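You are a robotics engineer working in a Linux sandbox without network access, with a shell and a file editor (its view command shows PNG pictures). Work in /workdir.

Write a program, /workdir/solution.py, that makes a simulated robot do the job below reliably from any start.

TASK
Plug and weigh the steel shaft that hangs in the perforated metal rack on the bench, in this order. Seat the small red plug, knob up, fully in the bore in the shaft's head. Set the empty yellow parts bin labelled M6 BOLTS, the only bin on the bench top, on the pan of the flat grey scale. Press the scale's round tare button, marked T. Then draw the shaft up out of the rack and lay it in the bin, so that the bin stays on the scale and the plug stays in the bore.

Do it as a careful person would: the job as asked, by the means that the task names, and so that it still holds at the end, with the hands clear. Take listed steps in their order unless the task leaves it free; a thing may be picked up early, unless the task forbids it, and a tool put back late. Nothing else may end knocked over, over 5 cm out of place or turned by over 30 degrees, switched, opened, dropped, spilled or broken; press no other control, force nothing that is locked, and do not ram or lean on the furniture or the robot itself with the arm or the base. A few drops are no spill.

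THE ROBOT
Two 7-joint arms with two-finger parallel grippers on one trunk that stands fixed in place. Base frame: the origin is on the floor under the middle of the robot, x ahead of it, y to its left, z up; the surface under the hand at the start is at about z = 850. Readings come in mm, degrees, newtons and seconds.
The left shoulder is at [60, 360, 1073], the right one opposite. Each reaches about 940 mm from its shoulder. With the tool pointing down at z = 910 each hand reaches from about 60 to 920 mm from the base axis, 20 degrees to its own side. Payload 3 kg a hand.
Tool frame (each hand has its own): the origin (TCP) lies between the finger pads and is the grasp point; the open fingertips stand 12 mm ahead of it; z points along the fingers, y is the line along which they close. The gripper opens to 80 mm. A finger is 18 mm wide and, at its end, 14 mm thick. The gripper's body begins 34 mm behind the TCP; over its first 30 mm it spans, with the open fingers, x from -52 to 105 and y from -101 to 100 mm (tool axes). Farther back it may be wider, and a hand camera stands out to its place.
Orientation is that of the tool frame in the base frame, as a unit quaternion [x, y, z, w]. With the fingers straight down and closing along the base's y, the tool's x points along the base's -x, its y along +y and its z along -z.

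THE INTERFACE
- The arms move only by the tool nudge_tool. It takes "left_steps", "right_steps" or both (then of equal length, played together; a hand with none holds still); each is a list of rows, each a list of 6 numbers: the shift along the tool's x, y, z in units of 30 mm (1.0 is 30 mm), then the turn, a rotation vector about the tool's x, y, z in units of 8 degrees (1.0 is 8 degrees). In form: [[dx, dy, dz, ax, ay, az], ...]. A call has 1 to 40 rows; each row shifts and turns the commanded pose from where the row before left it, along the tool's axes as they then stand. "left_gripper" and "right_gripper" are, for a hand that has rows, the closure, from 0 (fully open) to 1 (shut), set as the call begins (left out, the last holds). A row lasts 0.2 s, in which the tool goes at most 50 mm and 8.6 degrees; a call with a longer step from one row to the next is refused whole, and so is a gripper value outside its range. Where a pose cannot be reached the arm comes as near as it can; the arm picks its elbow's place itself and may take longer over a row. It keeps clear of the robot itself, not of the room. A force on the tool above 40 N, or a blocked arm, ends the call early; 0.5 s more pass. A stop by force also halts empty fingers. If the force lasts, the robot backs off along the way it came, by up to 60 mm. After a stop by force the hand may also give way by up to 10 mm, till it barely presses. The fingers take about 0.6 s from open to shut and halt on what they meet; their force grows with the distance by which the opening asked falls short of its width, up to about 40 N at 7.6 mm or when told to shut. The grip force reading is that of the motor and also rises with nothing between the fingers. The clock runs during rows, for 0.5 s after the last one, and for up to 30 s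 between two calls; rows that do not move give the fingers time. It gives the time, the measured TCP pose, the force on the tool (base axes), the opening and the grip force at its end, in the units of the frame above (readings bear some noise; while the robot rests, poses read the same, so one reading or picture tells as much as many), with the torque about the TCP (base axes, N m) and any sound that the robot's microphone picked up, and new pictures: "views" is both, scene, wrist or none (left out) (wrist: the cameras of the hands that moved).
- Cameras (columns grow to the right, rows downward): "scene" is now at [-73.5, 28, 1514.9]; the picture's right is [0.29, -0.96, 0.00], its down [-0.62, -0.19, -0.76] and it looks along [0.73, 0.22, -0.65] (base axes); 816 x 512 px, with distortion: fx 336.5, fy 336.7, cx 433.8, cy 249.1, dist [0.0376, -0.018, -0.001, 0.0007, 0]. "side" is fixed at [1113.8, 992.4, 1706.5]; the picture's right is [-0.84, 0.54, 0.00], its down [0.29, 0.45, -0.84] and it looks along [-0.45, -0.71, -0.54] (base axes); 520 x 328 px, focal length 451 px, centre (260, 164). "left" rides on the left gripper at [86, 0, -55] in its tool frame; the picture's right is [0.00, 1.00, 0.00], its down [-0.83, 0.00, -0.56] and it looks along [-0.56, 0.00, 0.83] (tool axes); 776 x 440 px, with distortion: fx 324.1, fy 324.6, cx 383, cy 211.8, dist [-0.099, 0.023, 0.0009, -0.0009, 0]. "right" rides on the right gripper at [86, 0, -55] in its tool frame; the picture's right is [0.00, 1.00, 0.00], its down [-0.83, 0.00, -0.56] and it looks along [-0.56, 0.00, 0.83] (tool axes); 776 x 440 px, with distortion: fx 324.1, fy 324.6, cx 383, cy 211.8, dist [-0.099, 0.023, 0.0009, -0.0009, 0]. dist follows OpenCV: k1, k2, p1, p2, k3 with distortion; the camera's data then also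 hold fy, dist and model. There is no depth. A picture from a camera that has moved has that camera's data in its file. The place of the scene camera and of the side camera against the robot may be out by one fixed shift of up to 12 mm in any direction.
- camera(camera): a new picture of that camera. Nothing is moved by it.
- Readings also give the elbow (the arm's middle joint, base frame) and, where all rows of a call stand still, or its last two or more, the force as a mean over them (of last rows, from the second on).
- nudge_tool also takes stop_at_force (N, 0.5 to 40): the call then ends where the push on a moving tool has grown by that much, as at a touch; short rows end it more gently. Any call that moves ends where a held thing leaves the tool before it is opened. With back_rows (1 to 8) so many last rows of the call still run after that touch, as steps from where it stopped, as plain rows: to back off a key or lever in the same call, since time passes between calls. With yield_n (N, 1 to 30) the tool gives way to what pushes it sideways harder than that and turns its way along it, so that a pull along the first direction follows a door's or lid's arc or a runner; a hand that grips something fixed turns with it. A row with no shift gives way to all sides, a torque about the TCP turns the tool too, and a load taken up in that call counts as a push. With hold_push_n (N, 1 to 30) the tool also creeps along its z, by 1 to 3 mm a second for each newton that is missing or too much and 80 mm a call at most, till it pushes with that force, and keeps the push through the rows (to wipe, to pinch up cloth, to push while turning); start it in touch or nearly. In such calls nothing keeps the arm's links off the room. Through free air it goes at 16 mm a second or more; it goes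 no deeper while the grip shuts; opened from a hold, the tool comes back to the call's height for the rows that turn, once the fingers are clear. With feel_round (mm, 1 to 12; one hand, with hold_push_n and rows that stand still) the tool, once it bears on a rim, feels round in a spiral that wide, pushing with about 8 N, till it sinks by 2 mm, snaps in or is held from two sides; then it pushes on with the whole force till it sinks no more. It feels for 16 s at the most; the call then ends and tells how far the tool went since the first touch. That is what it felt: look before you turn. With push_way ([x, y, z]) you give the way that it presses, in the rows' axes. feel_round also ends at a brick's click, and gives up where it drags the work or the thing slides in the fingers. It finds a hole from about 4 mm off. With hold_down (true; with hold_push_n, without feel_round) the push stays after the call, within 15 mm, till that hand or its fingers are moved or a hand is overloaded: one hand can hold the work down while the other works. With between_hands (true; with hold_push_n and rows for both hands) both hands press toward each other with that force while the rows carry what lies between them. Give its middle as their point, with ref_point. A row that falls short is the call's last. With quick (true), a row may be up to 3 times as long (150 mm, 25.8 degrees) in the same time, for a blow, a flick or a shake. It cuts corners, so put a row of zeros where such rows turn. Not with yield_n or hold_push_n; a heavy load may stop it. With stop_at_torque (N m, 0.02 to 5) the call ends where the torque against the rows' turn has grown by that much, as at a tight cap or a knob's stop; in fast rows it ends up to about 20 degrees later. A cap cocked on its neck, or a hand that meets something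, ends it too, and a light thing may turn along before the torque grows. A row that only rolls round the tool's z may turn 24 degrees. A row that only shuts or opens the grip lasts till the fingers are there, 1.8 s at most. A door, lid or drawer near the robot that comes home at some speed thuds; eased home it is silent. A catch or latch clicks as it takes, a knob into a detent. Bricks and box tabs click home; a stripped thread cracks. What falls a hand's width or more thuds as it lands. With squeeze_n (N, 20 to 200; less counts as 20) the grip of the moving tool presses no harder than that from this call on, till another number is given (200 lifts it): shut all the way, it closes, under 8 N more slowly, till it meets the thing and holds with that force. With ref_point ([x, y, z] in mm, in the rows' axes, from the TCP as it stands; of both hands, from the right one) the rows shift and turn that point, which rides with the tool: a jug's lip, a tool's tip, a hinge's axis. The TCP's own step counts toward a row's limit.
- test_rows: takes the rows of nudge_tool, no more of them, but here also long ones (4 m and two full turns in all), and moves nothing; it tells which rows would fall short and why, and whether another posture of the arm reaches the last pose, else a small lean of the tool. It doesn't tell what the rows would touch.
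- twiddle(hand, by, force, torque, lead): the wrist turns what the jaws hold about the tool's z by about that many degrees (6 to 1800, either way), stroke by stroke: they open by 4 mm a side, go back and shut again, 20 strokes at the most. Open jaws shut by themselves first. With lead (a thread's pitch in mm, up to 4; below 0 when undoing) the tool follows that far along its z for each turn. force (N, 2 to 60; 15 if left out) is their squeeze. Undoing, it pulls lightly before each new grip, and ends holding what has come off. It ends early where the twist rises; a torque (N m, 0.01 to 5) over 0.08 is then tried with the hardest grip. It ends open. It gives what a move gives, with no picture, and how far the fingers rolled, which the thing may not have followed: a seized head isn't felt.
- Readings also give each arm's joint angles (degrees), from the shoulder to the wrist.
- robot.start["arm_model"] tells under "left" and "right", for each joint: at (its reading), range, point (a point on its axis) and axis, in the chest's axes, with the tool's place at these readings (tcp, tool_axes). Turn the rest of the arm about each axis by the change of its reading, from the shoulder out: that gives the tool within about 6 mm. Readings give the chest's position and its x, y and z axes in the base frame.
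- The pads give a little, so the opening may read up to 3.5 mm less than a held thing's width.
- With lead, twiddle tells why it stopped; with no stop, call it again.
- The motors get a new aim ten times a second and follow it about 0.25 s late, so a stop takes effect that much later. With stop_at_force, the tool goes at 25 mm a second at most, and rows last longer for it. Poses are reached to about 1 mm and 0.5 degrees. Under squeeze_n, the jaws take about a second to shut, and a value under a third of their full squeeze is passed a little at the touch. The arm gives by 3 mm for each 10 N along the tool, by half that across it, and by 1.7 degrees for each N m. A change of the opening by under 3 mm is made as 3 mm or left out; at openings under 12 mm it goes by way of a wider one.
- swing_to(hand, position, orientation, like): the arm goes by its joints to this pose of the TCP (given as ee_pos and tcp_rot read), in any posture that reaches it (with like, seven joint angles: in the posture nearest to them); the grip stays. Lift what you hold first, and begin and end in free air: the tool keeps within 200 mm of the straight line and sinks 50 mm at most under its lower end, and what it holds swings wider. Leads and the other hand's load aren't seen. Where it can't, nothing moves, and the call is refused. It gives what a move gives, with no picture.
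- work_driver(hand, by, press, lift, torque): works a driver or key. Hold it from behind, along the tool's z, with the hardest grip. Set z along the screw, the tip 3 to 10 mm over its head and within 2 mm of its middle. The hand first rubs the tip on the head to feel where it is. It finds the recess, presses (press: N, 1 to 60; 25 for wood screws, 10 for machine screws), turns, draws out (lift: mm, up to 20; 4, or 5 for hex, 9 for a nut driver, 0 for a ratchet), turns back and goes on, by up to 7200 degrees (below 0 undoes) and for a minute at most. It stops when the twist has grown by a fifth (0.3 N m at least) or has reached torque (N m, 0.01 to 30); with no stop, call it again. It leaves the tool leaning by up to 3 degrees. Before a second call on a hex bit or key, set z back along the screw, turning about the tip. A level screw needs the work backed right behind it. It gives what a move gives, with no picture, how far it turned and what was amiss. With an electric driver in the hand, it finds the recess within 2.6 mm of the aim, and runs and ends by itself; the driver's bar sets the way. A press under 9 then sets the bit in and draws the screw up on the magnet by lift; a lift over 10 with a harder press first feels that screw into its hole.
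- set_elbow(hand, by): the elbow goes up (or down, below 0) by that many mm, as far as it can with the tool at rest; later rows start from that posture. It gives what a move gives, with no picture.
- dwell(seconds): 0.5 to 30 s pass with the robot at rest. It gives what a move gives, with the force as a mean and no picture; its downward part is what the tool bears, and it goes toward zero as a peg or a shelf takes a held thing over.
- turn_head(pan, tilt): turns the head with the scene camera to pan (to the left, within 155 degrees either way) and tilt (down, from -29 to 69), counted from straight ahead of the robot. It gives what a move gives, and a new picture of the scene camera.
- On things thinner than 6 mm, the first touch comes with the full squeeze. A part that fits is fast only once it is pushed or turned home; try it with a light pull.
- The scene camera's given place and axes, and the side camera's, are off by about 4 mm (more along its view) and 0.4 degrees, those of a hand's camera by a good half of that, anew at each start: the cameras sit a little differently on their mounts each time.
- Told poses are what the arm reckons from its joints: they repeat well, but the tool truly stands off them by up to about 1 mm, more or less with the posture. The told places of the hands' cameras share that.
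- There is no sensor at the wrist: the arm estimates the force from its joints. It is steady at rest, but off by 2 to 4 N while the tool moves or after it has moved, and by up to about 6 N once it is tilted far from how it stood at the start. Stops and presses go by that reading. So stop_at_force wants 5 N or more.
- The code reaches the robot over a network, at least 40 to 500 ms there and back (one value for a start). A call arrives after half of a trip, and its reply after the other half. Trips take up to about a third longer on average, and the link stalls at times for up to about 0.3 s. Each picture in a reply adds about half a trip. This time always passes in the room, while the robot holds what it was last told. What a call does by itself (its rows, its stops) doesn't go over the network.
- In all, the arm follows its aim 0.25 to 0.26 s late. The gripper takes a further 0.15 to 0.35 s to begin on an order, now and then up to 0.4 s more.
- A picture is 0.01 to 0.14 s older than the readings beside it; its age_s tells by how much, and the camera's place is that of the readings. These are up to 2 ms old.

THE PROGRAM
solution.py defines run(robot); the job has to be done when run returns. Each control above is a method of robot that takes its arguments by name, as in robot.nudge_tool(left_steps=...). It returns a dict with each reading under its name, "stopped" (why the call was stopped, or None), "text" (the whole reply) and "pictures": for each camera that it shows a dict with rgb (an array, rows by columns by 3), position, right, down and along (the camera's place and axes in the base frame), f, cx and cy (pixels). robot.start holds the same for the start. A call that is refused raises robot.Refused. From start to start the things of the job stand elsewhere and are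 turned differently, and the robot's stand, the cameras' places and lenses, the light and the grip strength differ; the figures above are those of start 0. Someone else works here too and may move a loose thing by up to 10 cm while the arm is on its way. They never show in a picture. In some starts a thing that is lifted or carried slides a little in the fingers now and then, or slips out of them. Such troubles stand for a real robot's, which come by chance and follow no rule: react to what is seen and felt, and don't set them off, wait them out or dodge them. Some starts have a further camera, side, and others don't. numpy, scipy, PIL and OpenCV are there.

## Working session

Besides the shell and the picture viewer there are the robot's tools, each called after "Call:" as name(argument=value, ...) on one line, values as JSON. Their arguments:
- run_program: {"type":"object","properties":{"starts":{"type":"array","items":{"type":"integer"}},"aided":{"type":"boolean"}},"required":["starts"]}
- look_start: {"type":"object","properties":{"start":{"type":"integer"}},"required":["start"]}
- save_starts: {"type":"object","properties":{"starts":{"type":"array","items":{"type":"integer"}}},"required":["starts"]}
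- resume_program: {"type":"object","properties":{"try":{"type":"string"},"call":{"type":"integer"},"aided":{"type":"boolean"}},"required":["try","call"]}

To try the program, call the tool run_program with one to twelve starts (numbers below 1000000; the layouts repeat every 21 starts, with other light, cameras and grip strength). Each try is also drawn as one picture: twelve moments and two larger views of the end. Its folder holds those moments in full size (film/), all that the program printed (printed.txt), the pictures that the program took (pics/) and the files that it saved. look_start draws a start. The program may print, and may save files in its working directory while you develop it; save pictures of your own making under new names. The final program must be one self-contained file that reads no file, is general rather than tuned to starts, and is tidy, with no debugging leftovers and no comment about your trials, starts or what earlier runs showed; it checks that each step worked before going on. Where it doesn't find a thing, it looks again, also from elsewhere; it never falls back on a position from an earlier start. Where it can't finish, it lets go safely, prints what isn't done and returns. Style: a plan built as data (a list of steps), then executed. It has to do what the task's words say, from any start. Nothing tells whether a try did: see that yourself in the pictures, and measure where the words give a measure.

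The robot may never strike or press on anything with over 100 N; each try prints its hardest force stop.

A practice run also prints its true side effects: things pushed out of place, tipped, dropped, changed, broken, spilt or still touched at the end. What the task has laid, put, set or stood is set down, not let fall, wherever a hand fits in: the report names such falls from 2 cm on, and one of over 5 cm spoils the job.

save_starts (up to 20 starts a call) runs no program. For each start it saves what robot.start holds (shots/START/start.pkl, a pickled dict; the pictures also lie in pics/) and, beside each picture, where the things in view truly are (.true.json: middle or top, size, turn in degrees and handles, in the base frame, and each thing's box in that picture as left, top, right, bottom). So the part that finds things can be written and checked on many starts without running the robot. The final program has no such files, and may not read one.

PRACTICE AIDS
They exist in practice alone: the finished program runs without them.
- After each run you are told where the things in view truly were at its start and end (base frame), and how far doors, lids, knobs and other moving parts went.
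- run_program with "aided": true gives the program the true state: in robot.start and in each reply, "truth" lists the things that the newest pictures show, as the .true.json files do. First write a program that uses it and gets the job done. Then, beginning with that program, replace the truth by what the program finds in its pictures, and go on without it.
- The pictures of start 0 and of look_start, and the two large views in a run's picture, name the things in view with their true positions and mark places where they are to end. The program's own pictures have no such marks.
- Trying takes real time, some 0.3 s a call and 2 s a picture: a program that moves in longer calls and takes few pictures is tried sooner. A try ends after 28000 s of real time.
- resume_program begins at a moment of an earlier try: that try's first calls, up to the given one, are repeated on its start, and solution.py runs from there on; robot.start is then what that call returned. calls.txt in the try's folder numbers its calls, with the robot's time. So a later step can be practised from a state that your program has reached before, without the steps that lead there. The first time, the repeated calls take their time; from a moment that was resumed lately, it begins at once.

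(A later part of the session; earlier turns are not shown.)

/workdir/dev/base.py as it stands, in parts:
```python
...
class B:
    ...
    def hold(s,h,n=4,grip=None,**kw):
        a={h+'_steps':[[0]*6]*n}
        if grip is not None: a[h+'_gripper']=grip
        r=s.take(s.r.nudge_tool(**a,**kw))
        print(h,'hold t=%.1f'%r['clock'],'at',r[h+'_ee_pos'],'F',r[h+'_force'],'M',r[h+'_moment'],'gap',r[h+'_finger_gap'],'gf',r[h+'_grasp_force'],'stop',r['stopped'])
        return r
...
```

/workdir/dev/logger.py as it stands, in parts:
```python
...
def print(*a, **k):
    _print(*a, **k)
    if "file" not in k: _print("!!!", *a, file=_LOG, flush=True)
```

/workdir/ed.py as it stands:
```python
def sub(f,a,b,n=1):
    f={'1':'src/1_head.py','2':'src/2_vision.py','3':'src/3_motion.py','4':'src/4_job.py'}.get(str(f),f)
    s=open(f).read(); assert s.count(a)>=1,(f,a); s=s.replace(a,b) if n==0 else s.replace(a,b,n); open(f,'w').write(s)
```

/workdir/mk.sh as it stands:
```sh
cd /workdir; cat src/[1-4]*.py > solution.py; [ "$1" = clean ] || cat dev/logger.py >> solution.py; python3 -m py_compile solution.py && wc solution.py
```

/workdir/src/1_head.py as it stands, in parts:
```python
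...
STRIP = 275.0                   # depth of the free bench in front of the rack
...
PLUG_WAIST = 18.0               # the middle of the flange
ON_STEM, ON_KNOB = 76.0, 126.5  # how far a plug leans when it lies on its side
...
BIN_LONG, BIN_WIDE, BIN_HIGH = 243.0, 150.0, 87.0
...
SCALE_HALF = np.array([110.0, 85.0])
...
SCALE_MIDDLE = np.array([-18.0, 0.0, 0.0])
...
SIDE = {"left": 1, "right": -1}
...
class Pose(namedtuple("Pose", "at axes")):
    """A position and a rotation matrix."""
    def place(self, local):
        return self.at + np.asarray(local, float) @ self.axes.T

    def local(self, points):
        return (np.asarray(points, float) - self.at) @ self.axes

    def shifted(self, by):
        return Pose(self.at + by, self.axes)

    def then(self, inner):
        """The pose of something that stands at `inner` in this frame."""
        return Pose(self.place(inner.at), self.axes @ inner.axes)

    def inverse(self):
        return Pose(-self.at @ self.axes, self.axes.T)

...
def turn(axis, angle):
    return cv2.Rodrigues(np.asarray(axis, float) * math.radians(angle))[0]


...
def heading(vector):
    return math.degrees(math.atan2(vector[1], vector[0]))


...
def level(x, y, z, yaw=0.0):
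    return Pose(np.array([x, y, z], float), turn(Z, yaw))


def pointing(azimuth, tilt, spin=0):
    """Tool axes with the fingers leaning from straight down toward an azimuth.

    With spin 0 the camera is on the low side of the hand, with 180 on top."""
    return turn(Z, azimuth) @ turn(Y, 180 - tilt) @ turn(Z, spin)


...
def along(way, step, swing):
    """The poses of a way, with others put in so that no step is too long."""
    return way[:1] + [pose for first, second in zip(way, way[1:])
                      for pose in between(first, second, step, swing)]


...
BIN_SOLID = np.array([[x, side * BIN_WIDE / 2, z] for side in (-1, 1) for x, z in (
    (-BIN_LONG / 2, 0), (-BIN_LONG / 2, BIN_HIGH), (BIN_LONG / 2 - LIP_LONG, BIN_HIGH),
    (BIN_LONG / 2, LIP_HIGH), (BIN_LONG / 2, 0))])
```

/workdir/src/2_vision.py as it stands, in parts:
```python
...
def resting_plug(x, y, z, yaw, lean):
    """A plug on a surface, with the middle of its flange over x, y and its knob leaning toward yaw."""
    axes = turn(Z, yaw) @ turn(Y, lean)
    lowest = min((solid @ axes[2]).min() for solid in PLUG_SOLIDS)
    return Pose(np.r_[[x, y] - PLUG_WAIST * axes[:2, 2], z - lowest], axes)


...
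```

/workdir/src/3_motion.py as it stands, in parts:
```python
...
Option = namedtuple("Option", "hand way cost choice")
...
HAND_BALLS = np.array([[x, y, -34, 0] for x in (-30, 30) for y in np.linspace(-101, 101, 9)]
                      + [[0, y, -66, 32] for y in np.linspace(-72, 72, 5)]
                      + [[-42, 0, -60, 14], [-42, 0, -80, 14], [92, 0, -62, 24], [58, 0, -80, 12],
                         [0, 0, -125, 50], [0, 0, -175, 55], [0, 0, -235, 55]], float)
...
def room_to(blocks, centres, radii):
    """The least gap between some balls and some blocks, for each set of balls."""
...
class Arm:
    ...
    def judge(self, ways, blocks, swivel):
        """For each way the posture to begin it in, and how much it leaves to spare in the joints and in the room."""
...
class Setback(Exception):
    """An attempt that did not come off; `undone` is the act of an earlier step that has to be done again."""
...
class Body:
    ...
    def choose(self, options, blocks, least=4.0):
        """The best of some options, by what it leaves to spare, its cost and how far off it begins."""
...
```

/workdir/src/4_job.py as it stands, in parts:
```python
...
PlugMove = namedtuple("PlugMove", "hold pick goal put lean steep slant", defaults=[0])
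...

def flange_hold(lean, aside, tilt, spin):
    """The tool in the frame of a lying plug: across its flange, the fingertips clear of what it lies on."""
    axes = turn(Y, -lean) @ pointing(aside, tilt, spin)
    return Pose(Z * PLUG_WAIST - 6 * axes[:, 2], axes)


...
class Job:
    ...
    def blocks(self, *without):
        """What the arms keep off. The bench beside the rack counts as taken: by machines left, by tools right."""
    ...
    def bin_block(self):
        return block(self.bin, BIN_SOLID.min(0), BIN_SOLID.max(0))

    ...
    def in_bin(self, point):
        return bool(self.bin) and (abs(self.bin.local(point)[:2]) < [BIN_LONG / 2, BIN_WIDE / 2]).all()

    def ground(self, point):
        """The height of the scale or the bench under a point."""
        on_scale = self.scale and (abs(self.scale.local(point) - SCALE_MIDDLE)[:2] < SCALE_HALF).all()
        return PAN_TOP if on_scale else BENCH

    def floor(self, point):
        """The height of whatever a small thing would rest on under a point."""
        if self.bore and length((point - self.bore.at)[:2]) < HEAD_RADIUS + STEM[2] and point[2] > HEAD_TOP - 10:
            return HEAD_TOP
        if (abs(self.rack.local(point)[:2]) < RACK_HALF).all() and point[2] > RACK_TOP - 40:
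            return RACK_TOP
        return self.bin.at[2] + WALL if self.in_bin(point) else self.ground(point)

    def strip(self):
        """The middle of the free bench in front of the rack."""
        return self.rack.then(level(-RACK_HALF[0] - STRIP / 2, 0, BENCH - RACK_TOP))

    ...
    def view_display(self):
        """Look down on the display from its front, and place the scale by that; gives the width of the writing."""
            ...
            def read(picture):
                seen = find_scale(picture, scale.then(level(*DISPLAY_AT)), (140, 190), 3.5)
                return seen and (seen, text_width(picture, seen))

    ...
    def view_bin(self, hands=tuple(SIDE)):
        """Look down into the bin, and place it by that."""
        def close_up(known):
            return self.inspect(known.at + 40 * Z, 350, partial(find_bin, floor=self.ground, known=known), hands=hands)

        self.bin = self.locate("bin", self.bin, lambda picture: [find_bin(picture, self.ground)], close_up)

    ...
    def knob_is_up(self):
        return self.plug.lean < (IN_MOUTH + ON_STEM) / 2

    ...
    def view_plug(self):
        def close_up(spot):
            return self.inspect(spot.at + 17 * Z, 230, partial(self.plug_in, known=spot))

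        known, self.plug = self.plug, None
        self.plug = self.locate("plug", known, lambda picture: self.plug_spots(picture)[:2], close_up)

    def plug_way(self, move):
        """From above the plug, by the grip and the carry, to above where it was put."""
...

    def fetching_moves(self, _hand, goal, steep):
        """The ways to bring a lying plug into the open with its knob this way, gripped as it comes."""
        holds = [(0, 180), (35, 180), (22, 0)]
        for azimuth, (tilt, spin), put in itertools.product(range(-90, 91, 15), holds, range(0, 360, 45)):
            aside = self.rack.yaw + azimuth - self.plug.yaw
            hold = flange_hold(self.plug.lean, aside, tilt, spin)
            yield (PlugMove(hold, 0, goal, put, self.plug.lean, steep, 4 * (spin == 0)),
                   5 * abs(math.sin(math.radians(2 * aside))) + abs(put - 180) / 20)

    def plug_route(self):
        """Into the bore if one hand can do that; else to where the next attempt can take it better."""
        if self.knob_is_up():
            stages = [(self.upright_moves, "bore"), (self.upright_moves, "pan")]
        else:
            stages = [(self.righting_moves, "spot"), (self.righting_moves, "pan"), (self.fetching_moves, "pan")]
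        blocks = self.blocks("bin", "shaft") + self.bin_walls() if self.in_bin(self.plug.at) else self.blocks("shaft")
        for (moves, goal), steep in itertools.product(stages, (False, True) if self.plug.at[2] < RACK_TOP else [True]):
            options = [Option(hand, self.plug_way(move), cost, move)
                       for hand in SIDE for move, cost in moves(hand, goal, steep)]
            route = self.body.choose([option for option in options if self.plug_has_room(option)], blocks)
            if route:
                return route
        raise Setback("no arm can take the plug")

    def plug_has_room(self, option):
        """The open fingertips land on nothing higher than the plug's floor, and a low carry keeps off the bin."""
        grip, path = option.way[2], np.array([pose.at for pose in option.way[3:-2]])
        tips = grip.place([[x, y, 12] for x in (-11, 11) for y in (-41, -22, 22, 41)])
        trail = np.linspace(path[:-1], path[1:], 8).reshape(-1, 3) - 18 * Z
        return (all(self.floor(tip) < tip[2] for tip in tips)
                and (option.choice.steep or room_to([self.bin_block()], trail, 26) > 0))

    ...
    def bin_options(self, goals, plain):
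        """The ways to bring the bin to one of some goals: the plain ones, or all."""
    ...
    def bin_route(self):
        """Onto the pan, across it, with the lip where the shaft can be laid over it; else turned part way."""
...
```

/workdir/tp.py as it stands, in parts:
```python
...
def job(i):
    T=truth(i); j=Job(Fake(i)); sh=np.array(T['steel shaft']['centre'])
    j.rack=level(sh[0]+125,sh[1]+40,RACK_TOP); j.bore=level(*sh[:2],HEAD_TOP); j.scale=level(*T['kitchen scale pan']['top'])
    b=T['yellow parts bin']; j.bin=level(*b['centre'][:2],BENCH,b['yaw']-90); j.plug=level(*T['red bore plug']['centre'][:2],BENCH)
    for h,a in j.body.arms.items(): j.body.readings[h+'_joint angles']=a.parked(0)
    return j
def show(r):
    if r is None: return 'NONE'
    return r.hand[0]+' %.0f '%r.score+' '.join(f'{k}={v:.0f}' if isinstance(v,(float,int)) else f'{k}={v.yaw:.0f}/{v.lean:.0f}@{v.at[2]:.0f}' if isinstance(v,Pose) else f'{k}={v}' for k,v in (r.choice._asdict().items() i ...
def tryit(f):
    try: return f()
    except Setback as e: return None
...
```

```bash
cd /workdir && cat > /tmp/mc3.py <<'EOF'
import sys; sys.path.insert(0,'/workdir')
from tp import *
from multiprocessing import Pool
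import collections
def sample(n):
    rng=np.random.default_rng(n); i=n%21; j=job(i)
    p0=j.plug.at if rng.random()<0.8 else j.scale.at
    over=j.bore.at+[0,0,14]; front=over+[-95,-60,0]; lifted=p0+30*Z; half=(lifted+front)/2; half[2]=(half[2]+lifted[2])/2
    path=np.array([lifted,half,front,over]); s=np.r_[0,np.cumsum(np.linalg.norm(np.diff(path,axis=0),axis=1))]
    while True:
        u=rng.uniform(0,s[-1]); P=lambda u:np.array([np.interp(u,s,path[:,k]) for k in range(3)])
        p=P(u); v=(P(u+1)-P(u-1))/2*190; h=p[2]-860
        xy=p[:2]+v[:2]*math.sqrt(2*h/9810)+rng.normal(0,10+0.15*h,2)
        q=np.r_[xy,850]
        if j.rack.local(q)[0]>-180-18 and abs(j.rack.local(q)[1])<280: continue
        if j.strip().local(q)[0]<-STRIP/2: continue
        b=abs(j.bin.local(q)[:2])-[BIN_LONG/2,BIN_WIDE/2]
        if abs(b.max())<20: continue
        b=abs(j.scale.local(q)-SCALE_MIDDLE)[:2]-SCALE_HALF
        if -5<b.max()<15: continue
        break
    j.plug=resting_plug(*xy,j.floor(q),rng.uniform(-180,180),rng.choice([0,0,0,ON_STEM,ON_STEM,ON_STEM,ON_KNOB]))
    return i,j
def one(n):
    i,j=sample(n); d=j.plug.at-j.bore.at
    kind='bin' if j.in_bin(j.plug.at) else 'scale' if j.plug.at[2]>860 and j.ground(j.plug.at)>850 else 'pocket' if d[1]>-130 else 'right'
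    s=f'{n} L{i} {kind} d={-55-d[0]:.0f} y={d[1]:.0f} yaw {j.plug.yaw:.0f} lean {j.plug.lean:.0f}: '; ok=False
    for k in range(6):
        r=tryit(j.plug_route)
        if r is None and hasattr(j,'room_route'):
            r=tryit(j.room_route)
            if r: j.bin=r.choice.goal; s+='BIN %s%.0f | '%(r.hand[0],r.score); continue
        if r is None: s+='NONE'; break
        m=r.choice; s+=f'{r.hand[0]}{r.score:.0f} {m.goal}/{m.lean:.0f}{"S"*m.steep} | '
        if m.goal=='bore': ok=True; break
        j.plug=r.way[-2].then(m.hold.inverse())
        if j.plug.lean<30: j.plug=level(*j.plug.at[:2],j.floor(j.plug.at))
    if ok and 'BIN' in s:
        r=tryit(j.bin_route); s+=' then '+(show(r)[:6] if r else 'NOBIN')
    return n,kind,ok,s
if __name__=='__main__':
    N=eval(sys.argv[1])
    with Pool(2) as p: R=p.map(one,N,1)
    for r in R:
        if not r[2] or 'BIN' in r[3]: print(r[3])
    print(sorted(collections.Counter((r[1],r[2]) for r in R).items())); print('failed',[r[0] for r in R if not r[2]])
EOF
export OMP_NUM_THREADS=1 OPENBLAS_NUM_THREADS=1; time python3 /tmp/mc3.py "range(210)"
```

```text
0 L0 pocket d=59 y=-125 yaw 114 lean 76: NONE
1 L1 pocket d=20 y=-83 yaw 104 lean 0: NONE
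4 L4 pocket d=29 y=-61 yaw -117 lean 76: NONE
10 L10 pocket d=43 y=-47 yaw 123 lean 0: NONE
18 L18 pocket d=34 y=-78 yaw -67 lean 76: NONE
34 L13 scale d=51 y=-157 yaw 144 lean 76: NONE
51 L9 pocket d=65 y=-101 yaw 103 lean 126: NONE
55 L13 scale d=55 y=-144 yaw 32 lean 0: NONE
58 L16 pocket d=54 y=-88 yaw 124 lean 126: NONE
66 L3 pocket d=13 y=-93 yaw 126 lean 76: NONE
84 L0 pocket d=54 y=13 yaw 85 lean 76: NONE
87 L3 pocket d=23 y=-6 yaw -26 lean 0: NONE
89 L5 pocket d=55 y=-108 yaw 58 lean 76: NONE
93 L9 pocket d=75 y=-82 yaw -21 lean 76: NONE
95 L11 pocket d=19 y=-91 yaw -87 lean 0: NONE
100 L16 pocket d=86 y=-49 yaw 178 lean 0: NONE
107 L2 scale d=60 y=-146 yaw -3 lean 0: NONE
110 L5 pocket d=63 y=-56 yaw 49 lean 76: NONE
112 L7 pocket d=21 y=-26 yaw -152 lean 0: NONE
115 L10 pocket d=94 y=-83 yaw -180 lean 0: NONE
119 L14 pocket d=25 y=-39 yaw 92 lean 0: NONE
131 L5 pocket d=55 y=-93 yaw -151 lean 126: NONE
133 L7 pocket d=39 y=-93 yaw 87 lean 0: NONE
134 L8 pocket d=41 y=-73 yaw -71 lean 76: NONE
139 L13 scale d=43 y=-144 yaw 162 lean 76: NONE
154 L7 right d=25 y=-185 yaw 147 lean 76: NONE
160 L13 bin d=103 y=-34 yaw -177 lean 76: NONE
171 L3 pocket d=26 y=-69 yaw 116 lean 0: NONE
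176 L8 bin d=64 y=-27 yaw -115 lean 76: NONE
180 L12 pocket d=68 y=-86 yaw -116 lean 126: NONE
188 L20 pocket d=32 y=-16 yaw 81 lean 76: NONE
191 L2 scale d=39 y=-137 yaw 173 lean 126: NONE
194 L5 scale d=43 y=-137 yaw 171 lean 0: NONE
197 L8 scale d=53 y=-153 yaw -172 lean 76: NONE
198 L9 pocket d=23 y=-16 yaw -115 lean 126: NONE
200 L11 pocket d=73 y=-117 yaw 26 lean 76: NONE
202 L13 scale d=90 y=-175 yaw -72 lean 0: NONE
205 L16 pocket d=59 y=-75 yaw -146 lean 0: NONE
[(('bin', False), 2), (('pocket', False), 27), (('pocket', True), 37), (('right', False), 1), (('right', True), 62), (('scale', False), 8), (('scale', True), 73)]
failed [0, 1, 4, 10, 18, 34, 51, 55, 58, 66, 84, 87, 89, 93, 95, 100, 107, 110, 112, 115, 119, 131, 133, 134, 139, 154, 160, 171, 176, 180, 188, 191, 194, 197, 198, 200, 202, 205]
real	5m22.265s
user	10m14.578s
sys	0m0.386s
```

```bash
cd /workdir && cp -r src src_bak4 && cat > /tmp/e.py <<'EOF'
from ed import sub
sub(4,"[(0, 180), (10, 0), (25, 0)]","[(0, 180), (10, 0), (24, 0), (33, 0)]")
sub(4,"holds = [(0, 180), (35, 180), (22, 0)]","holds = [(0, 180), (35, 180), (20, 0), (28, 0)]")
sub(4,'''            if route:
                return route
        raise Setback("no arm can take the plug")
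''','''            if route:
                return route
        return None
''')
sub(4,'''        self.view_plug()
        for _ in range(2):
            route = self.plug_route()
''','''        self.view_plug()
        if self.room_at_plug() < HAND_ROOM:
            self.view_bin()
            if self.room_at_plug() > 0 and self.plug_route() is None:
                self.move_bin(self.room_route())
        for _ in range(2):
            route = self.plug_route()
            if route is None:
                raise Setback("no arm can take the plug")
''')
sub(4,'''    def sight_bore(self, route):''','''    def room_at_plug(self):
        """How far the bin is from the plug; below 0 with the plug in it."""
        return room_to([self.bin_block()], self.plug.place([PLUG_WAIST * Z]), 0)

    def sight_bore(self, route):''')
sub(4,'''PLUG_OPENING = 50.0
''','''PLUG_OPENING = 50.0
HAND_ROOM = 130.0               # what a hand may need beside the plug
''')
sub(4,'''    def place_bin(self):
        self.view_display()
        self.view_bin()
        route = self.bin_route()
        hand, move = route.hand, route.choice
''','''    def room_route(self):
        """High over a plug that the bin hems in, and along the bench away from it and from the scale."""
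        strip = self.strip()
        side = math.copysign(1, self.scale.local(self.bin.at)[1])
        edge = side * max(side * strip.local(self.plug.at)[1] + HAND_ROOM + 20,
                          side * strip.local(self.scale.at)[1] + SCALE_HALF[1] + 40)
        goals = [(strip.then(level(-25, edge + side * (side * -BIN_SOLID @ turn(Z, yaw)[1]).max(), 0, yaw)), 0)
                 for yaw in (self.bin.yaw - strip.yaw, 0, 180)]
        options = [option for option in self.bin_options(goals, False) if option.choice.higher]
        route = self.body.choose(options, self.blocks("bin"))
        if route is None:
            raise Setback("no arm can take the bin away from the plug")
        return route

    def place_bin(self):
        self.view_display()
        self.view_bin()
        self.move_bin(self.bin_route())

    def move_bin(self, route):
        hand, move = route.hand, route.choice
''')
EOF
PYTHONPATH=. python3 /tmp/e.py && sh mk.sh && sed -i "s/if r is None and hasattr(j,'room_route'):/if r is None and 0<j.room_at_plug()<HAND_ROOM:/" /tmp/mc3.py && export OMP_NUM_THREADS=1 OPENBLAS_NUM_THREADS=1; time python3 /tmp/mc3.py "[0, 1, 4, 10, 18, 34, 51, 55, 58, 66, 84, 87, 89, 93, 95, 100, 107, 110, 112, 115, 119, 131, 133, 134, 139, 154, 160, 171, 176, 180, 188, 191, 194, 197, 198, 200, 202, 205]"
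```

```text
 1631  9812 81673 solution.py
0 L0 pocket d=59 y=-125 yaw 114 lean 76: BIN l17 | NONE
1 L1 pocket d=20 y=-83 yaw 104 lean 0: NONE
10 L10 pocket d=43 y=-47 yaw 123 lean 0: BIN l15 | l1 pan/0 | l19 bore/0 |  then l 30 w
18 L18 pocket d=34 y=-78 yaw -67 lean 76: BIN l1 | NONE
34 L13 scale d=51 y=-157 yaw 144 lean 76: BIN l18 | r9 spot/0S | r17 bore/0 |  then r 35 w
51 L9 pocket d=65 y=-101 yaw 103 lean 126: BIN r15 | r4 pan/126 | r14 spot/76 | r17 spot/22 | r19 bore/0 |  then r 29 w
55 L13 scale d=55 y=-144 yaw 32 lean 0: BIN l18 | l9 bore/0 |  then r 35 w
58 L16 pocket d=54 y=-88 yaw 124 lean 126: BIN l17 | r11 pan/126 | r13 spot/76 | r12 spot/22 | r19 bore/0 |  then r 33 w
66 L3 pocket d=13 y=-93 yaw 126 lean 76: BIN l12 | r2 pan/76 | l16 spot/22 | l19 bore/0 |  then l 30 w
84 L0 pocket d=54 y=13 yaw 85 lean 76: BIN l17 | l15 pan/76 | r12 spot/0 | l19 bore/0 |  then l 31 w
87 L3 pocket d=23 y=-6 yaw -26 lean 0: BIN l13 | r0 pan/0 | l19 bore/0 |  then l 25 w
89 L5 pocket d=55 y=-108 yaw 58 lean 76: NONE
93 L9 pocket d=75 y=-82 yaw -21 lean 76: BIN r15 | r-1 pan/76 | l10 spot/0 | r19 bore/0 |  then r 29 w
100 L16 pocket d=86 y=-49 yaw 178 lean 0: BIN l17 | r-2 pan/0 | r19 bore/0 |  then r 33 w
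107 L2 scale d=60 y=-146 yaw -3 lean 0: BIN r15 | r13 bore/0 |  then r 33 w
110 L5 pocket d=63 y=-56 yaw 49 lean 76: BIN r17 | l11 pan/76 | r12 spot/0 | l19 bore/0 |  then r 24 w
112 L7 pocket d=21 y=-26 yaw -152 lean 0: BIN l17 | NONE
115 L10 pocket d=94 y=-83 yaw -180 lean 0: BIN l15 | l9 bore/0S |  then l 29 w
119 L14 pocket d=25 y=-39 yaw 92 lean 0: BIN l18 | l0 pan/0 | r19 bore/0 |  then l 34 w
131 L5 pocket d=55 y=-93 yaw -151 lean 126: NONE
133 L7 pocket d=39 y=-93 yaw 87 lean 0: BIN l17 | l4 pan/0 | l18 bore/0 |  then l 19 w
134 L8 pocket d=41 y=-73 yaw -71 lean 76: BIN l18 | NONE
139 L13 scale d=43 y=-144 yaw 162 lean 76: BIN l18 | r6 spot/0S | r12 bore/0 |  then r 35 w
154 L7 right d=25 y=-185 yaw 147 lean 76: BIN l17 | l6 pan/76 | r16 spot/22 | l18 bore/0 |  then l 18 w
160 L13 bin d=103 y=-34 yaw -177 lean 76: NONE
171 L3 pocket d=26 y=-69 yaw 116 lean 0: BIN l12 | NONE
176 L8 bin d=64 y=-27 yaw -115 lean 76: NONE
180 L12 pocket d=68 y=-86 yaw -116 lean 126: NONE
188 L20 pocket d=32 y=-16 yaw 81 lean 76: BIN l18 | r8 pan/76 | r16 spot/22 | l19 bore/0 |  then l 33 w
191 L2 scale d=39 y=-137 yaw 173 lean 126: BIN r15 | l13 pan/76 | r16 spot/22 | l19 bore/0 |  then r 33 w
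194 L5 scale d=43 y=-137 yaw 171 lean 0: NONE
197 L8 scale d=53 y=-153 yaw -172 lean 76: BIN l18 | r15 spot/22S | l18 bore/0 |  then l 32 w
198 L9 pocket d=23 y=-16 yaw -115 lean 126: BIN r7 | l2 pan/126 | r14 spot/76 | r17 spot/22 | r19 bore/0 |  then r 19 w
200 L11 pocket d=73 y=-117 yaw 26 lean 76: NONE
202 L13 scale d=90 y=-175 yaw -72 lean 0: BIN l18 | r18 bore/0 |  then r 35 w
205 L16 pocket d=59 y=-75 yaw -146 lean 0: BIN l17 | NONE
[(('bin', False), 2), (('pocket', False), 11), (('pocket', True), 16), (('right', True), 1), (('scale', False), 1), (('scale', True), 7)]
failed [0, 1, 18, 89, 112, 131, 134, 160, 171, 176, 180, 194, 200, 205]
real	3m18.365s
user	6m18.099s
sys	0m0.334s
```

```bash
cd /workdir && cat > /tmp/dg.py <<'EOF'
import sys; sys.path.insert(0,'/tmp')
from mc3 import *
names=["bench","plate","base","inside","left post","right post","machines","tools","jars","shaft","scale","bin"]
def handroom(j,way,B):
    W=along(way,70,14); out=(99,'',0)
    for k,g in enumerate(W):
        c=g.place(HAND_BALLS[:,:3])
        for n,b in B.items():
            r=float(room_to([b],c,HAND_BALLS[:,3]))
            if r<out[0]: out=(r,n,k)
    return out
for n in eval(sys.argv[1]):
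    i,j=sample(n); d=j.plug.at-j.bore.at
    print(f'== {n} L{i} d={-55-d[0]:.0f} y={d[1]:.0f} yaw {j.plug.yaw:.0f} lean {j.plug.lean:.0f} room {j.room_at_plug():.0f}')
    r=tryit(j.room_route) if 0<j.room_at_plug()<HAND_ROOM else None
    if r: j.bin=r.choice.goal
    B={k:b for k,b in zip(names,j.blocks()) if k!='shaft'}
    moves=j.upright_moves if j.knob_is_up() else j.fetching_moves
    res=[]; seen=set()
    for hand in SIDE:
        for m,c in moves(hand,'pan',False):
            way=j.plug_way(m); key=tuple(np.round(way[2].axes.ravel(),2))
            if key in seen: continue
            seen.add(key)
            hr=handroom(j,way[:4],B); g=way[2]
            res.append((hr,j.plug_has_room(Option(hand,way,c,m)),round(180-g.lean),round(heading(g.axes[:,2]) if g.lean<179 else heading(g.axes[:,0])),'camup' if g.axes[2,0]>=-1e-6 else 'camlow',hand,way))
    res.sort(key=lambda r:-r[0][0])
    for r in res[:5]:
        sp=[max(j.body.arms[h].judge([along(r[6][:4],70,14)],[],s)[1][0] for s in (0,35,-35)) for h in SIDE]
        print('   room %.0f %s@%d'%r[0],'tips',r[1],'tilt',r[2],'az',r[3],r[4],'kin',np.round(sp))
EOF
export OMP_NUM_THREADS=1 OPENBLAS_NUM_THREADS=1; time python3 /tmp/dg.py "[0,1,18,112,134,171,180,200,205]"
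```

```text
== 0 L0 d=59 y=-125 yaw 114 lean 76 room 126
   room 15 bin@4 tips False tilt 20 az -15 camlow kin [34. 37.]
   room 11 plate@1 tips False tilt 35 az -45 camup kin [ 0. 40.]
   room 10 bench@3 tips False tilt 28 az -15 camlow kin [36. 38.]
   room 10 scale@2 tips False tilt 20 az 0 camlow kin [36. 35.]
   room 6 right post@1 tips False tilt 35 az 45 camup kin [39. 29.]
== 1 L1 d=20 y=-83 yaw 104 lean 0 room 275
   room 9 plate@3 tips True tilt 33 az -9 camlow kin [-inf -inf]
   room 3 scale@3 tips True tilt 33 az 11 camlow kin [-inf   1.]
   room -3 scale@3 tips True tilt 33 az 16 camlow kin [-inf   2.]
   room -4 plate@2 tips True tilt 24 az 16 camlow kin [-inf   6.]
   room -4 plate@2 tips True tilt 24 az 11 camlow kin [-inf   4.]
== 18 L18 d=34 y=-78 yaw -67 lean 76 room 63
   room 10 bench@3 tips False tilt 28 az -15 camlow kin [-1. 33.]
   room 10 bench@3 tips False tilt 28 az 0 camlow kin [14. 38.]
   room 6 plate@2 tips False tilt 20 az -15 camlow kin [13. 38.]
   room 6 plate@2 tips False tilt 20 az 0 camlow kin [16. 38.]
   room 5 inside@3 tips False tilt 28 az -30 camlow kin [ 2. 23.]
== 112 L7 d=21 y=-26 yaw -152 lean 0 room 46
   room -12 inside@3 tips True tilt 33 az -38 camlow kin [ 33. -inf]
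   room -17 inside@2 tips True tilt 24 az -38 camlow kin [ 30. -inf]
   room -19 plate@2 tips True tilt 45 az -38 camup kin [  0. -inf]
   room -30 plate@1 tips True tilt 0 az -168 camup kin [ 16. -inf]
   room -31 plate@1 tips True tilt 30 az -38 camup kin [  8. -inf]
== 134 L8 d=41 y=-73 yaw -71 lean 76 room 28
   room 12 plate@2 tips False tilt 20 az -15 camlow kin [34. -1.]
   room 12 plate@2 tips False tilt 20 az 0 camlow kin [35. 13.]
   room 10 bench@3 tips False tilt 28 az -30 camlow kin [ 35. -inf]
   room 10 bench@3 tips False tilt 28 az -15 camlow kin [33. 11.]
   room 10 bench@3 tips False tilt 28 az 0 camlow kin [35. 28.]
== 171 L3 d=26 y=-69 yaw 116 lean 0 room 82
   room 2 plate@2 tips True tilt 24 az 21 camlow kin [32. 30.]
   room 1 scale@3 tips True tilt 33 az 21 camlow kin [15. 32.]
   room -6 plate@2 tips True tilt 10 az 21 camlow kin [36. 34.]
   room -19 plate@2 tips True tilt 45 az 21 camup kin [30. 38.]
   room -21 plate@1 tips True tilt 45 az 51 camup kin [37. 27.]
== 180 L12 d=68 y=-86 yaw -116 lean 126 room 202
   room 21 scale@2 tips False tilt 20 az -30 camlow kin [29. 13.]
   room 21 scale@2 tips False tilt 20 az -15 camlow kin [26. 28.]
   room 17 bin@4 tips False tilt 20 az -45 camlow kin [ 33. -inf]
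   room 14 scale@2 tips False tilt 20 az 0 camlow kin [28. 32.]
   room 9 scale@2 tips False tilt 35 az -45 camup kin [-inf -inf]
== 200 L11 d=73 y=-117 yaw 26 lean 76 room 204
   room 23 scale@2 tips False tilt 20 az -30 camlow kin [20. 36.]
   room 23 scale@2 tips False tilt 20 az -15 camlow kin [11. 32.]
   room 11 inside@2 tips False tilt 20 az -45 camlow kin [20. 35.]
   room 10 bench@3 tips False tilt 28 az -45 camlow kin [27. 20.]
   room 10 bench@3 tips False tilt 28 az -30 camlow kin [27. 27.]
== 205 L16 d=59 y=-75 yaw -146 lean 0 room 59
   room 2 plate@3 tips True tilt 24 az -55 camlow kin [25. 23.]
   room -1 plate@1 tips True tilt 0 az -167 camup kin [-inf  37.]
   room -1 plate@1 tips True tilt 0 az 168 camup kin [-inf  37.]
   room -2 plate@1 tips True tilt 0 az 175 camup kin [-inf  37.]
   room -2 bin@5 tips True tilt 33 az -55 camlow kin [29.  8.]
real	0m26.033s
user	0m25.555s
sys	0m0.126s
```

```bash
cd /workdir && python3 - <<'EOF'
s=open('/tmp/mc3.py').read()
s=s.replace("    return i,j\n","    if j.plug.lean<1: j.plug=level(*j.plug.at)\n    return i,j\n")
open('/tmp/mc3.py','w').write(s)
EOF
cat > /tmp/dg2.py <<'EOF'
import sys; sys.path.insert(0,'/tmp')
from mc3 import *
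for n in (18,134,180):
    i,j=sample(n); print(n,'plug',j.plug.at-j.bore.at,'waist',j.plug.place(18*Z)-j.bore.at,'scale',j.scale.at-j.bore.at)
    m=PlugMove(flange_hold(j.plug.lean,-j.plug.yaw,28,0),0,'pan',180,j.plug.lean,False,4)
    g=j.plug_way(m)[2]; tips=g.place([[x, y, 12] for x in (-11, 11) for y in (-41, -22, 22, 41)])
    print(np.c_[tips-j.bore.at*[1,1,0],[j.floor(t) for t in tips]])
j=sample(89)[1]; print(j.bin.at,j.bin.yaw,j.bore.at)
EOF
python3 /tmp/dg2.py
```

```text
18 plug [ -89.3  -78.4 -175.4] waist [ -82.6  -94.5 -171. ] scale [-177. -212. -170.]
[[ -70.  -135.5  866.8  850. ]
 [ -70.  -116.5  866.8  850. ]
 [ -70.   -72.5  866.8  850. ]
 [ -70.   -53.5  866.8  850. ]
 [ -89.4 -135.5  856.5  868. ]
 [ -89.4 -116.5  856.5  850. ]
 [ -89.4  -72.5  856.5  850. ]
 [ -89.4  -53.5  856.5  850. ]]
134 plug [ -96.   -72.7 -175.4] waist [ -90.3  -89.2 -171. ] scale [-177. -212. -170.]
[[ -77.8 -130.2  866.8  850. ]
 [ -77.8 -111.2  866.8  850. ]
 [ -77.8  -67.2  866.8  850. ]
 [ -77.8  -48.2  866.8  853. ]
 [ -97.2 -130.2  856.5  868. ]
 [ -97.2 -111.2  856.5  850. ]
 [ -97.2  -67.2  856.5  850. ]
 [ -97.2  -48.2  856.5  853. ]]
180 plug [-122.7  -86.1 -162.7] waist [-129.   -99.1 -173.4] scale [-177. -212. -170.]
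[[-116.5 -140.1  864.4  868. ]
 [-116.5 -121.1  864.4  850. ]
 [-116.5  -77.1  864.4  850. ]
 [-116.5  -58.1  864.4  850. ]
 [-135.9 -140.1  854.1  868. ]
 [-135.9 -121.1  854.1  850. ]
 [-135.9  -77.1  854.1  850. ]
 [-135.9  -58.1  854.1  850. ]]
[418. 252. 850.] 120.0 [ 600.   82. 1038.]
```

```bash
cd /workdir && cat > /tmp/dg3.py <<'EOF'
import sys; sys.path.insert(0,'/tmp')
from mc3 import *
for n in (89,131,194,110):
    i,j=sample(n); strip=j.strip(); print(n,'room',j.room_at_plug(),'bin',strip.local(j.bin.at),j.bin.yaw,'plug',strip.local(j.plug.at),'scale',strip.local(j.scale.at))
    t=time.time(); r=tryit(j.room_route); print(show(r),time.time()-t)
EOF
python3 /tmp/dg3.py
```

```text
89 room 147.35302510985935 bin [ 10.5 130.    0. ] 120.0 plug [  82.8 -148.1   12.6] scale [  15.5 -252.    18. ]
r 17 wall=1 spin=0 tilt=0 goal=120/0@850 sweep=0 under_way=None higher=35 2.281355857849121
131 room 142.4522299715937 bin [ 10.5 130.    0. ] 120.0 plug [  82.3 -133.2   25.3] scale [  15.5 -252.    18. ]
r 17 wall=1 spin=0 tilt=0 goal=120/0@850 sweep=0 under_way=None higher=35 2.216928005218506
194 room 186.80047314732312 bin [ 10.5 130.    0. ] 120.0 plug [  94.7 -177.3   18. ] scale [  15.5 -252.    18. ]
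r 17 wall=1 spin=0 tilt=0 goal=120/0@850 sweep=0 under_way=None higher=35 2.275916814804077
110 room 100.38361040109075 bin [ 10.5 130.    0. ] 120.0 plug [ 74.8 -95.7  12.6] scale [  15.5 -252.    18. ]
r 17 wall=1 spin=0 tilt=0 goal=120/0@850 sweep=0 under_way=None higher=35 2.325042247772217
```

```bash
cd /workdir && cat > /tmp/dg3.py <<'EOF'
import sys; sys.path.insert(0,'/tmp')
from mc3 import *
for n in (89,131,194,1,112,171,205):
    i,j=sample(n); print(n,'L',i,'room %.0f'%j.room_at_plug(),show(j.plug_route())[:40])
    b=j.bin
    for dy in (60,120,500):
        j.bin=b.shifted(dy*Y); print('    ',dy,show(j.plug_route())[:70])
EOF
export OMP_NUM_THREADS=1; python3 /tmp/dg3.py; python3 /tmp/dg.py "[89,131,194]"
```

```text
89 L 5 room 147 NONE
     60 NONE
     120 NONE
     500 NONE
131 L 5 room 142 NONE
     60 NONE
     120 NONE
     500 NONE
194 L 5 room 187 l 1 hold=-180/135@36 pick=-18 goal=bore 
     60 l 1 hold=-180/135@36 pick=-18 goal=bore put=-27 lean=0 steep=0 slant=0
     120 l 1 hold=-180/135@36 pick=-18 goal=bore put=-27 lean=0 steep=0 slant=0
     500 l 1 hold=-180/135@36 pick=-18 goal=bore put=-27 lean=0 steep=0 slant=0
1 L 1 room 275 NONE
     60 NONE
     120 NONE
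     500 NONE
112 L 7 room 46 NONE
     60 NONE
     120 NONE
     500 l -1 hold=0/147@36 pick=-15 goal=pan put=-30 lean=0 steep=0 slant=4
171 L 3 room 82 NONE
     60 l 0 hold=0/147@36 pick=10 goal=pan put=-7 lean=0 steep=0 slant=4
     120 r 1 hold=0/147@36 pick=-4 goal=pan put=68 lean=0 steep=0 slant=4
     500 r 1 hold=0/147@36 pick=-4 goal=pan put=68 lean=0 steep=0 slant=4
205 L 16 room 59 NONE
     60 r -2 hold=0/170@34 pick=-14 goal=pan put=-2 lean=0 steep=0 slant=4
     120 r 6 hold=-180/135@36 pick=-14 goal=bore put=-9 lean=0 steep=0 slant=0
     500 l 6 hold=-180/135@36 pick=-21 goal=bore put=-37 lean=0 steep=0 slant=0
== 89 L5 d=55 y=-108 yaw 58 lean 76 room 147
   room 20 bin@1 tips False tilt 20 az 0 camlow kin [35. 32.]
   room 10 bench@3 tips False tilt 28 az 0 camlow kin [24. 22.]
   room 8 bin@4 tips False tilt 20 az -30 camlow kin [27. 24.]
   room 5 scale@2 tips False tilt 20 az 15 camlow kin [35. 28.]
   room 4 scale@2 tips False tilt 20 az 30 camlow kin [25. 24.]
== 131 L5 d=55 y=-93 yaw -151 lean 126 room 142
   room 16 bin@4 tips False tilt 20 az -45 camlow kin [24. 11.]
   room 13 scale@2 tips False tilt 20 az 0 camlow kin [34. 29.]
   room 9 scale@2 tips False tilt 35 az -45 camup kin [13. 38.]
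   room 9 scale@2 tips False tilt 35 az 45 camup kin [38. -1.]
   room 8 bin@1 tips False tilt 20 az -15 camlow kin [29. 30.]
== 194 L5 d=43 y=-137 yaw 0 lean 0 room 187
   room 19 scale@3 tips True tilt 33 az -18 camlow kin [29.  7.]
   room 16 scale@3 tips True tilt 33 az -15 camlow kin [27.  8.]
   room 11 scale@3 tips True tilt 33 az 7 camlow kin [17. 18.]
   room 11 scale@3 tips True tilt 33 az 10 camlow kin [16. 18.]
   room 11 plate@2 tips True tilt 24 az -18 camlow kin [34. 23.]
```

```bash
cd /workdir && cat > /tmp/e.py <<'EOF'
from ed import sub
sub(4,'''def flange_hold(lean, aside, tilt, spin):
    """The tool in the frame of a lying plug: across its flange, the fingertips clear of what it lies on."""
    axes = turn(Y, -lean) @ pointing(aside, tilt, spin)
    return Pose(Z * PLUG_WAIST - 6 * axes[:, 2], axes)
''','''def flange_hold(lean, aside, tilt, spin, back=6):
    """The tool in the frame of a lying plug: across its flange, the fingertips clear of what it lies on."""
    axes = turn(Y, -lean) @ pointing(aside, tilt, spin)
    return Pose(Z * PLUG_WAIST - back * axes[:, 2], axes)
''')
sub(4,'''    def fetching_moves(self, _hand, goal, steep):''','''    def fetching_moves(self, _hand, goal, steep, back=6):''')
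sub(4,'''            hold = flange_hold(self.plug.lean, aside, tilt, spin)
''','''            hold = flange_hold(self.plug.lean, aside, tilt, spin, back)
''')
sub(4,'''                   5 * abs(math.sin(math.radians(2 * aside))) + abs(put - 180) / 20)''','''                   5 * abs(math.sin(math.radians(2 * aside))) + abs(put - 180) / 20 + back - 6)''')
sub(4,'''            stages = [(self.righting_moves, "spot"), (self.righting_moves, "pan"), (self.fetching_moves, "pan")]
''','''            stages = [(self.righting_moves, "spot"), (self.righting_moves, "pan"), (self.fetching_moves, "pan"),
                      (partial(self.fetching_moves, back=OVER_SCALE), "pan")]
''')
sub(4,'''HAND_ROOM = 130.0               # what a hand may need beside the plug
''','''OVER_SCALE = 19.0               # a hold on the very top of a lying plug, which clears the scale's edge
HAND_ROOM = 150.0               # what a hand may need beside the plug
''')
sub(4,'''        if self.room_at_plug() < HAND_ROOM:
            self.view_bin()
            if self.room_at_plug() > 0 and self.plug_route() is None:
                self.move_bin(self.room_route())
''','''        if self.room_at_plug() < HAND_ROOM:
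            self.make_room()
''')
sub(4,'''    def sight_bore(self, route):''','''    def make_room(self):
        """Set the bin aside if it leaves no good way to the plug."""
        self.view_bin()
        route = self.plug_route()
        aside = self.room_at_plug() > 0 and (route is None or route.score < 5) and self.room_route()
        if aside:
            self.move_bin(aside)

    def sight_bore(self, route):''')
a=open('src/4_job.py').read(); i=a.index('    def room_route'); k=a.index('    def place_bin')
a=a[:i]+'''    def room_route(self):
        """High enough to clear the plug, and along the bench away from it and from the scale."""
        strip, side = self.strip(), math.copysign(1, self.scale.local(self.bin.at)[1])
        nearest = max(side * strip.local(thing.at)[1] for thing in (self.plug, self.scale))
        goals = []
        for (extra, cost), yaw in itertools.product(((90, 0), (20, 6)), (self.bin.yaw - strip.yaw, 0, 180)):
            reach = abs(BIN_SOLID @ turn(Z, yaw)[1]).max()
            goals.append((strip.then(level(-25, side * (nearest + HAND_ROOM + extra + reach), 0, yaw)), cost))
        options = [option for option in self.bin_options(goals, False) if option.choice.higher]
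        return self.body.choose(options, self.blocks("bin"))

'''+a[k:]
open('src/4_job.py','w').write(a)
EOF
PYTHONPATH=. python3 /tmp/e.py && sh mk.sh && sed -i "s/if r is None and 0<j.room_at_plug()<HAND_ROOM:/if (r is None or r.score<5) and 0<j.room_at_plug()<HAND_ROOM:/; s/            r=tryit(j.room_route)/            q=tryit(j.room_route)/; s/            if r: j.bin=r.choice.goal; s+='BIN %s%.0f | '%(r.hand\[0\],r.score); continue/            if q: j.bin=q.choice.goal; s+='BIN %s%.0f y%.0f | '%(q.hand[0],q.score,(j.bin.at-j.bore.at)[1]); continue/" /tmp/mc3.py && export OMP_NUM_THREADS=1 OPENBLAS_NUM_THREADS=1; time python3 /tmp/mc3.py "[0, 1, 4, 10, 18, 34, 51, 55, 58, 66, 84, 87, 89, 93, 95, 100, 107, 110, 112, 115, 119, 131, 133, 134, 139, 154, 160, 171, 176, 180, 188, 191, 194, 197, 198, 200, 202, 205]"
```

```text
 1636  9851 81992 solution.py
0 L0 pocket d=59 y=-125 yaw 114 lean 76: BIN l17 y246 | l3 pan/76 | r16 spot/22 | l19 bore/0 |  then l 32 w
1 L1 pocket d=20 y=-83 yaw 0 lean 0: NONE
4 L4 pocket d=29 y=-61 yaw -117 lean 76: BIN l17 y306 | l10 pan/76 | r16 spot/22 | l18 bore/0 |  then l 18 w
10 L10 pocket d=43 y=-47 yaw 0 lean 0: BIN l17 y315 | l9 pan/0 | l19 bore/0 |  then l 32 w
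18 L18 pocket d=34 y=-78 yaw -67 lean 76: BIN l1 y302 | l-15 pan/76 | r16 spot/22 | r19 bore/0 |  then l 24 w
34 L13 scale d=51 y=-157 yaw 144 lean 76: BIN l18 y208 | r9 spot/0S | l17 bore/0 |  then r 35 w
51 L9 pocket d=65 y=-101 yaw 103 lean 126: BIN r9 y144 | r4 pan/126 | r14 spot/76 | r17 spot/22 | r19 bore/0 |  then r 29 w
55 L13 scale d=55 y=-144 yaw 0 lean 0: BIN l18 y221 | l9 bore/0 |  then r 35 w
58 L16 pocket d=54 y=-88 yaw 124 lean 126: BIN l17 y290 | r13 pan/126 | r13 spot/76 | r12 spot/22 | r19 bore/0 |  then r 33 w
66 L3 pocket d=13 y=-93 yaw 126 lean 76: BIN l13 y289 | r2 pan/76 | l16 spot/22 | l19 bore/0 |  then l 25 w
84 L0 pocket d=54 y=13 yaw 85 lean 76: BIN l17 y384 | l15 pan/76 | r12 spot/0 | l19 bore/0 |  then l 31 w
87 L3 pocket d=23 y=-6 yaw 0 lean 0: BIN l14 y376 | l0 pan/0 | l19 bore/0 |  then l 26 w
89 L5 pocket d=55 y=-108 yaw 58 lean 76: BIN r17 y275 | l-1 pan/76 | r12 spot/0 | l19 bore/0 |  then r 24 w
93 L9 pocket d=75 y=-82 yaw -21 lean 76: BIN r9 y163 | r-1 pan/76 | l10 spot/0 | r19 bore/0 |  then r 29 w
100 L16 pocket d=86 y=-49 yaw 0 lean 0: BIN l17 y330 | r17 bore/0 |  then r 33 w
107 L2 scale d=60 y=-146 yaw 0 lean 0: BIN r9 y149 | l14 bore/0 |  then r 33 w
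110 L5 pocket d=63 y=-56 yaw 49 lean 76: BIN r15 y327 | l11 pan/76 | r12 spot/0 | l19 bore/0 |  then r 24 w
112 L7 pocket d=21 y=-26 yaw 0 lean 0: BIN l17 y354 | l-1 pan/0 | l18 bore/0 |  then l 19 w
115 L10 pocket d=94 y=-83 yaw 0 lean 0: BIN l17 y279 | l18 bore/0 |  then l 32 w
119 L14 pocket d=25 y=-39 yaw 0 lean 0: BIN l18 y332 | l1 pan/0 | r19 bore/0 |  then l 33 w
131 L5 pocket d=55 y=-93 yaw -151 lean 126: BIN r17 y290 | r-1 pan/126 | l14 spot/76 | l16 spot/22 | l19 bore/0 |  then r 24 w
133 L7 pocket d=39 y=-93 yaw 0 lean 0: BIN l17 y286 | l5 pan/0 | l18 bore/0 |  then l 19 w
134 L8 pocket d=41 y=-73 yaw -71 lean 76: BIN l18 y310 | l-3 pan/76 | l16 spot/22 | l19 bore/0 |  then l 31 w
139 L13 scale d=43 y=-144 yaw 162 lean 76: BIN l18 y222 | r6 spot/0S | l13 bore/0 |  then r 35 w
154 L7 right d=25 y=-185 yaw 147 lean 76: BIN l17 y194 | l6 pan/76 | r16 spot/22 | l18 bore/0 |  then l 19 w
160 L13 bin d=103 y=-34 yaw -177 lean 76: NONE
171 L3 pocket d=26 y=-69 yaw 0 lean 0: BIN l14 y312 | r1 pan/0 | l19 bore/0 |  then l 25 w
176 L8 bin d=64 y=-27 yaw -115 lean 76: NONE
188 L20 pocket d=32 y=-16 yaw 81 lean 76: BIN l18 y321 | r8 pan/76 | r16 spot/22 | l19 bore/0 |  then l 33 w
191 L2 scale d=39 y=-137 yaw 173 lean 126: BIN r9 y158 | l13 pan/76 | r16 spot/22 | l19 bore/0 |  then r 33 w
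197 L8 scale d=53 y=-153 yaw -172 lean 76: BIN l18 y229 | r15 spot/22S | l18 bore/0 |  then l 31 w
198 L9 pocket d=23 y=-16 yaw -115 lean 126: BIN l2 y363 | l2 pan/126 | r14 spot/76 | r17 spot/22 | r19 bore/0 |  then l 15 w
202 L13 scale d=90 y=-175 yaw 0 lean 0: BIN l18 y190 | r18 bore/0 |  then r 35 w
205 L16 pocket d=59 y=-75 yaw 0 lean 0: BIN l17 y303 | l6 bore/0 |  then r 33 w
[(('bin', False), 2), (('pocket', False), 1), (('pocket', True), 26), (('right', True), 1), (('scale', True), 8)]
failed [1, 160, 176]
real	4m54.429s
user	9m30.434s
sys	0m0.348s
```

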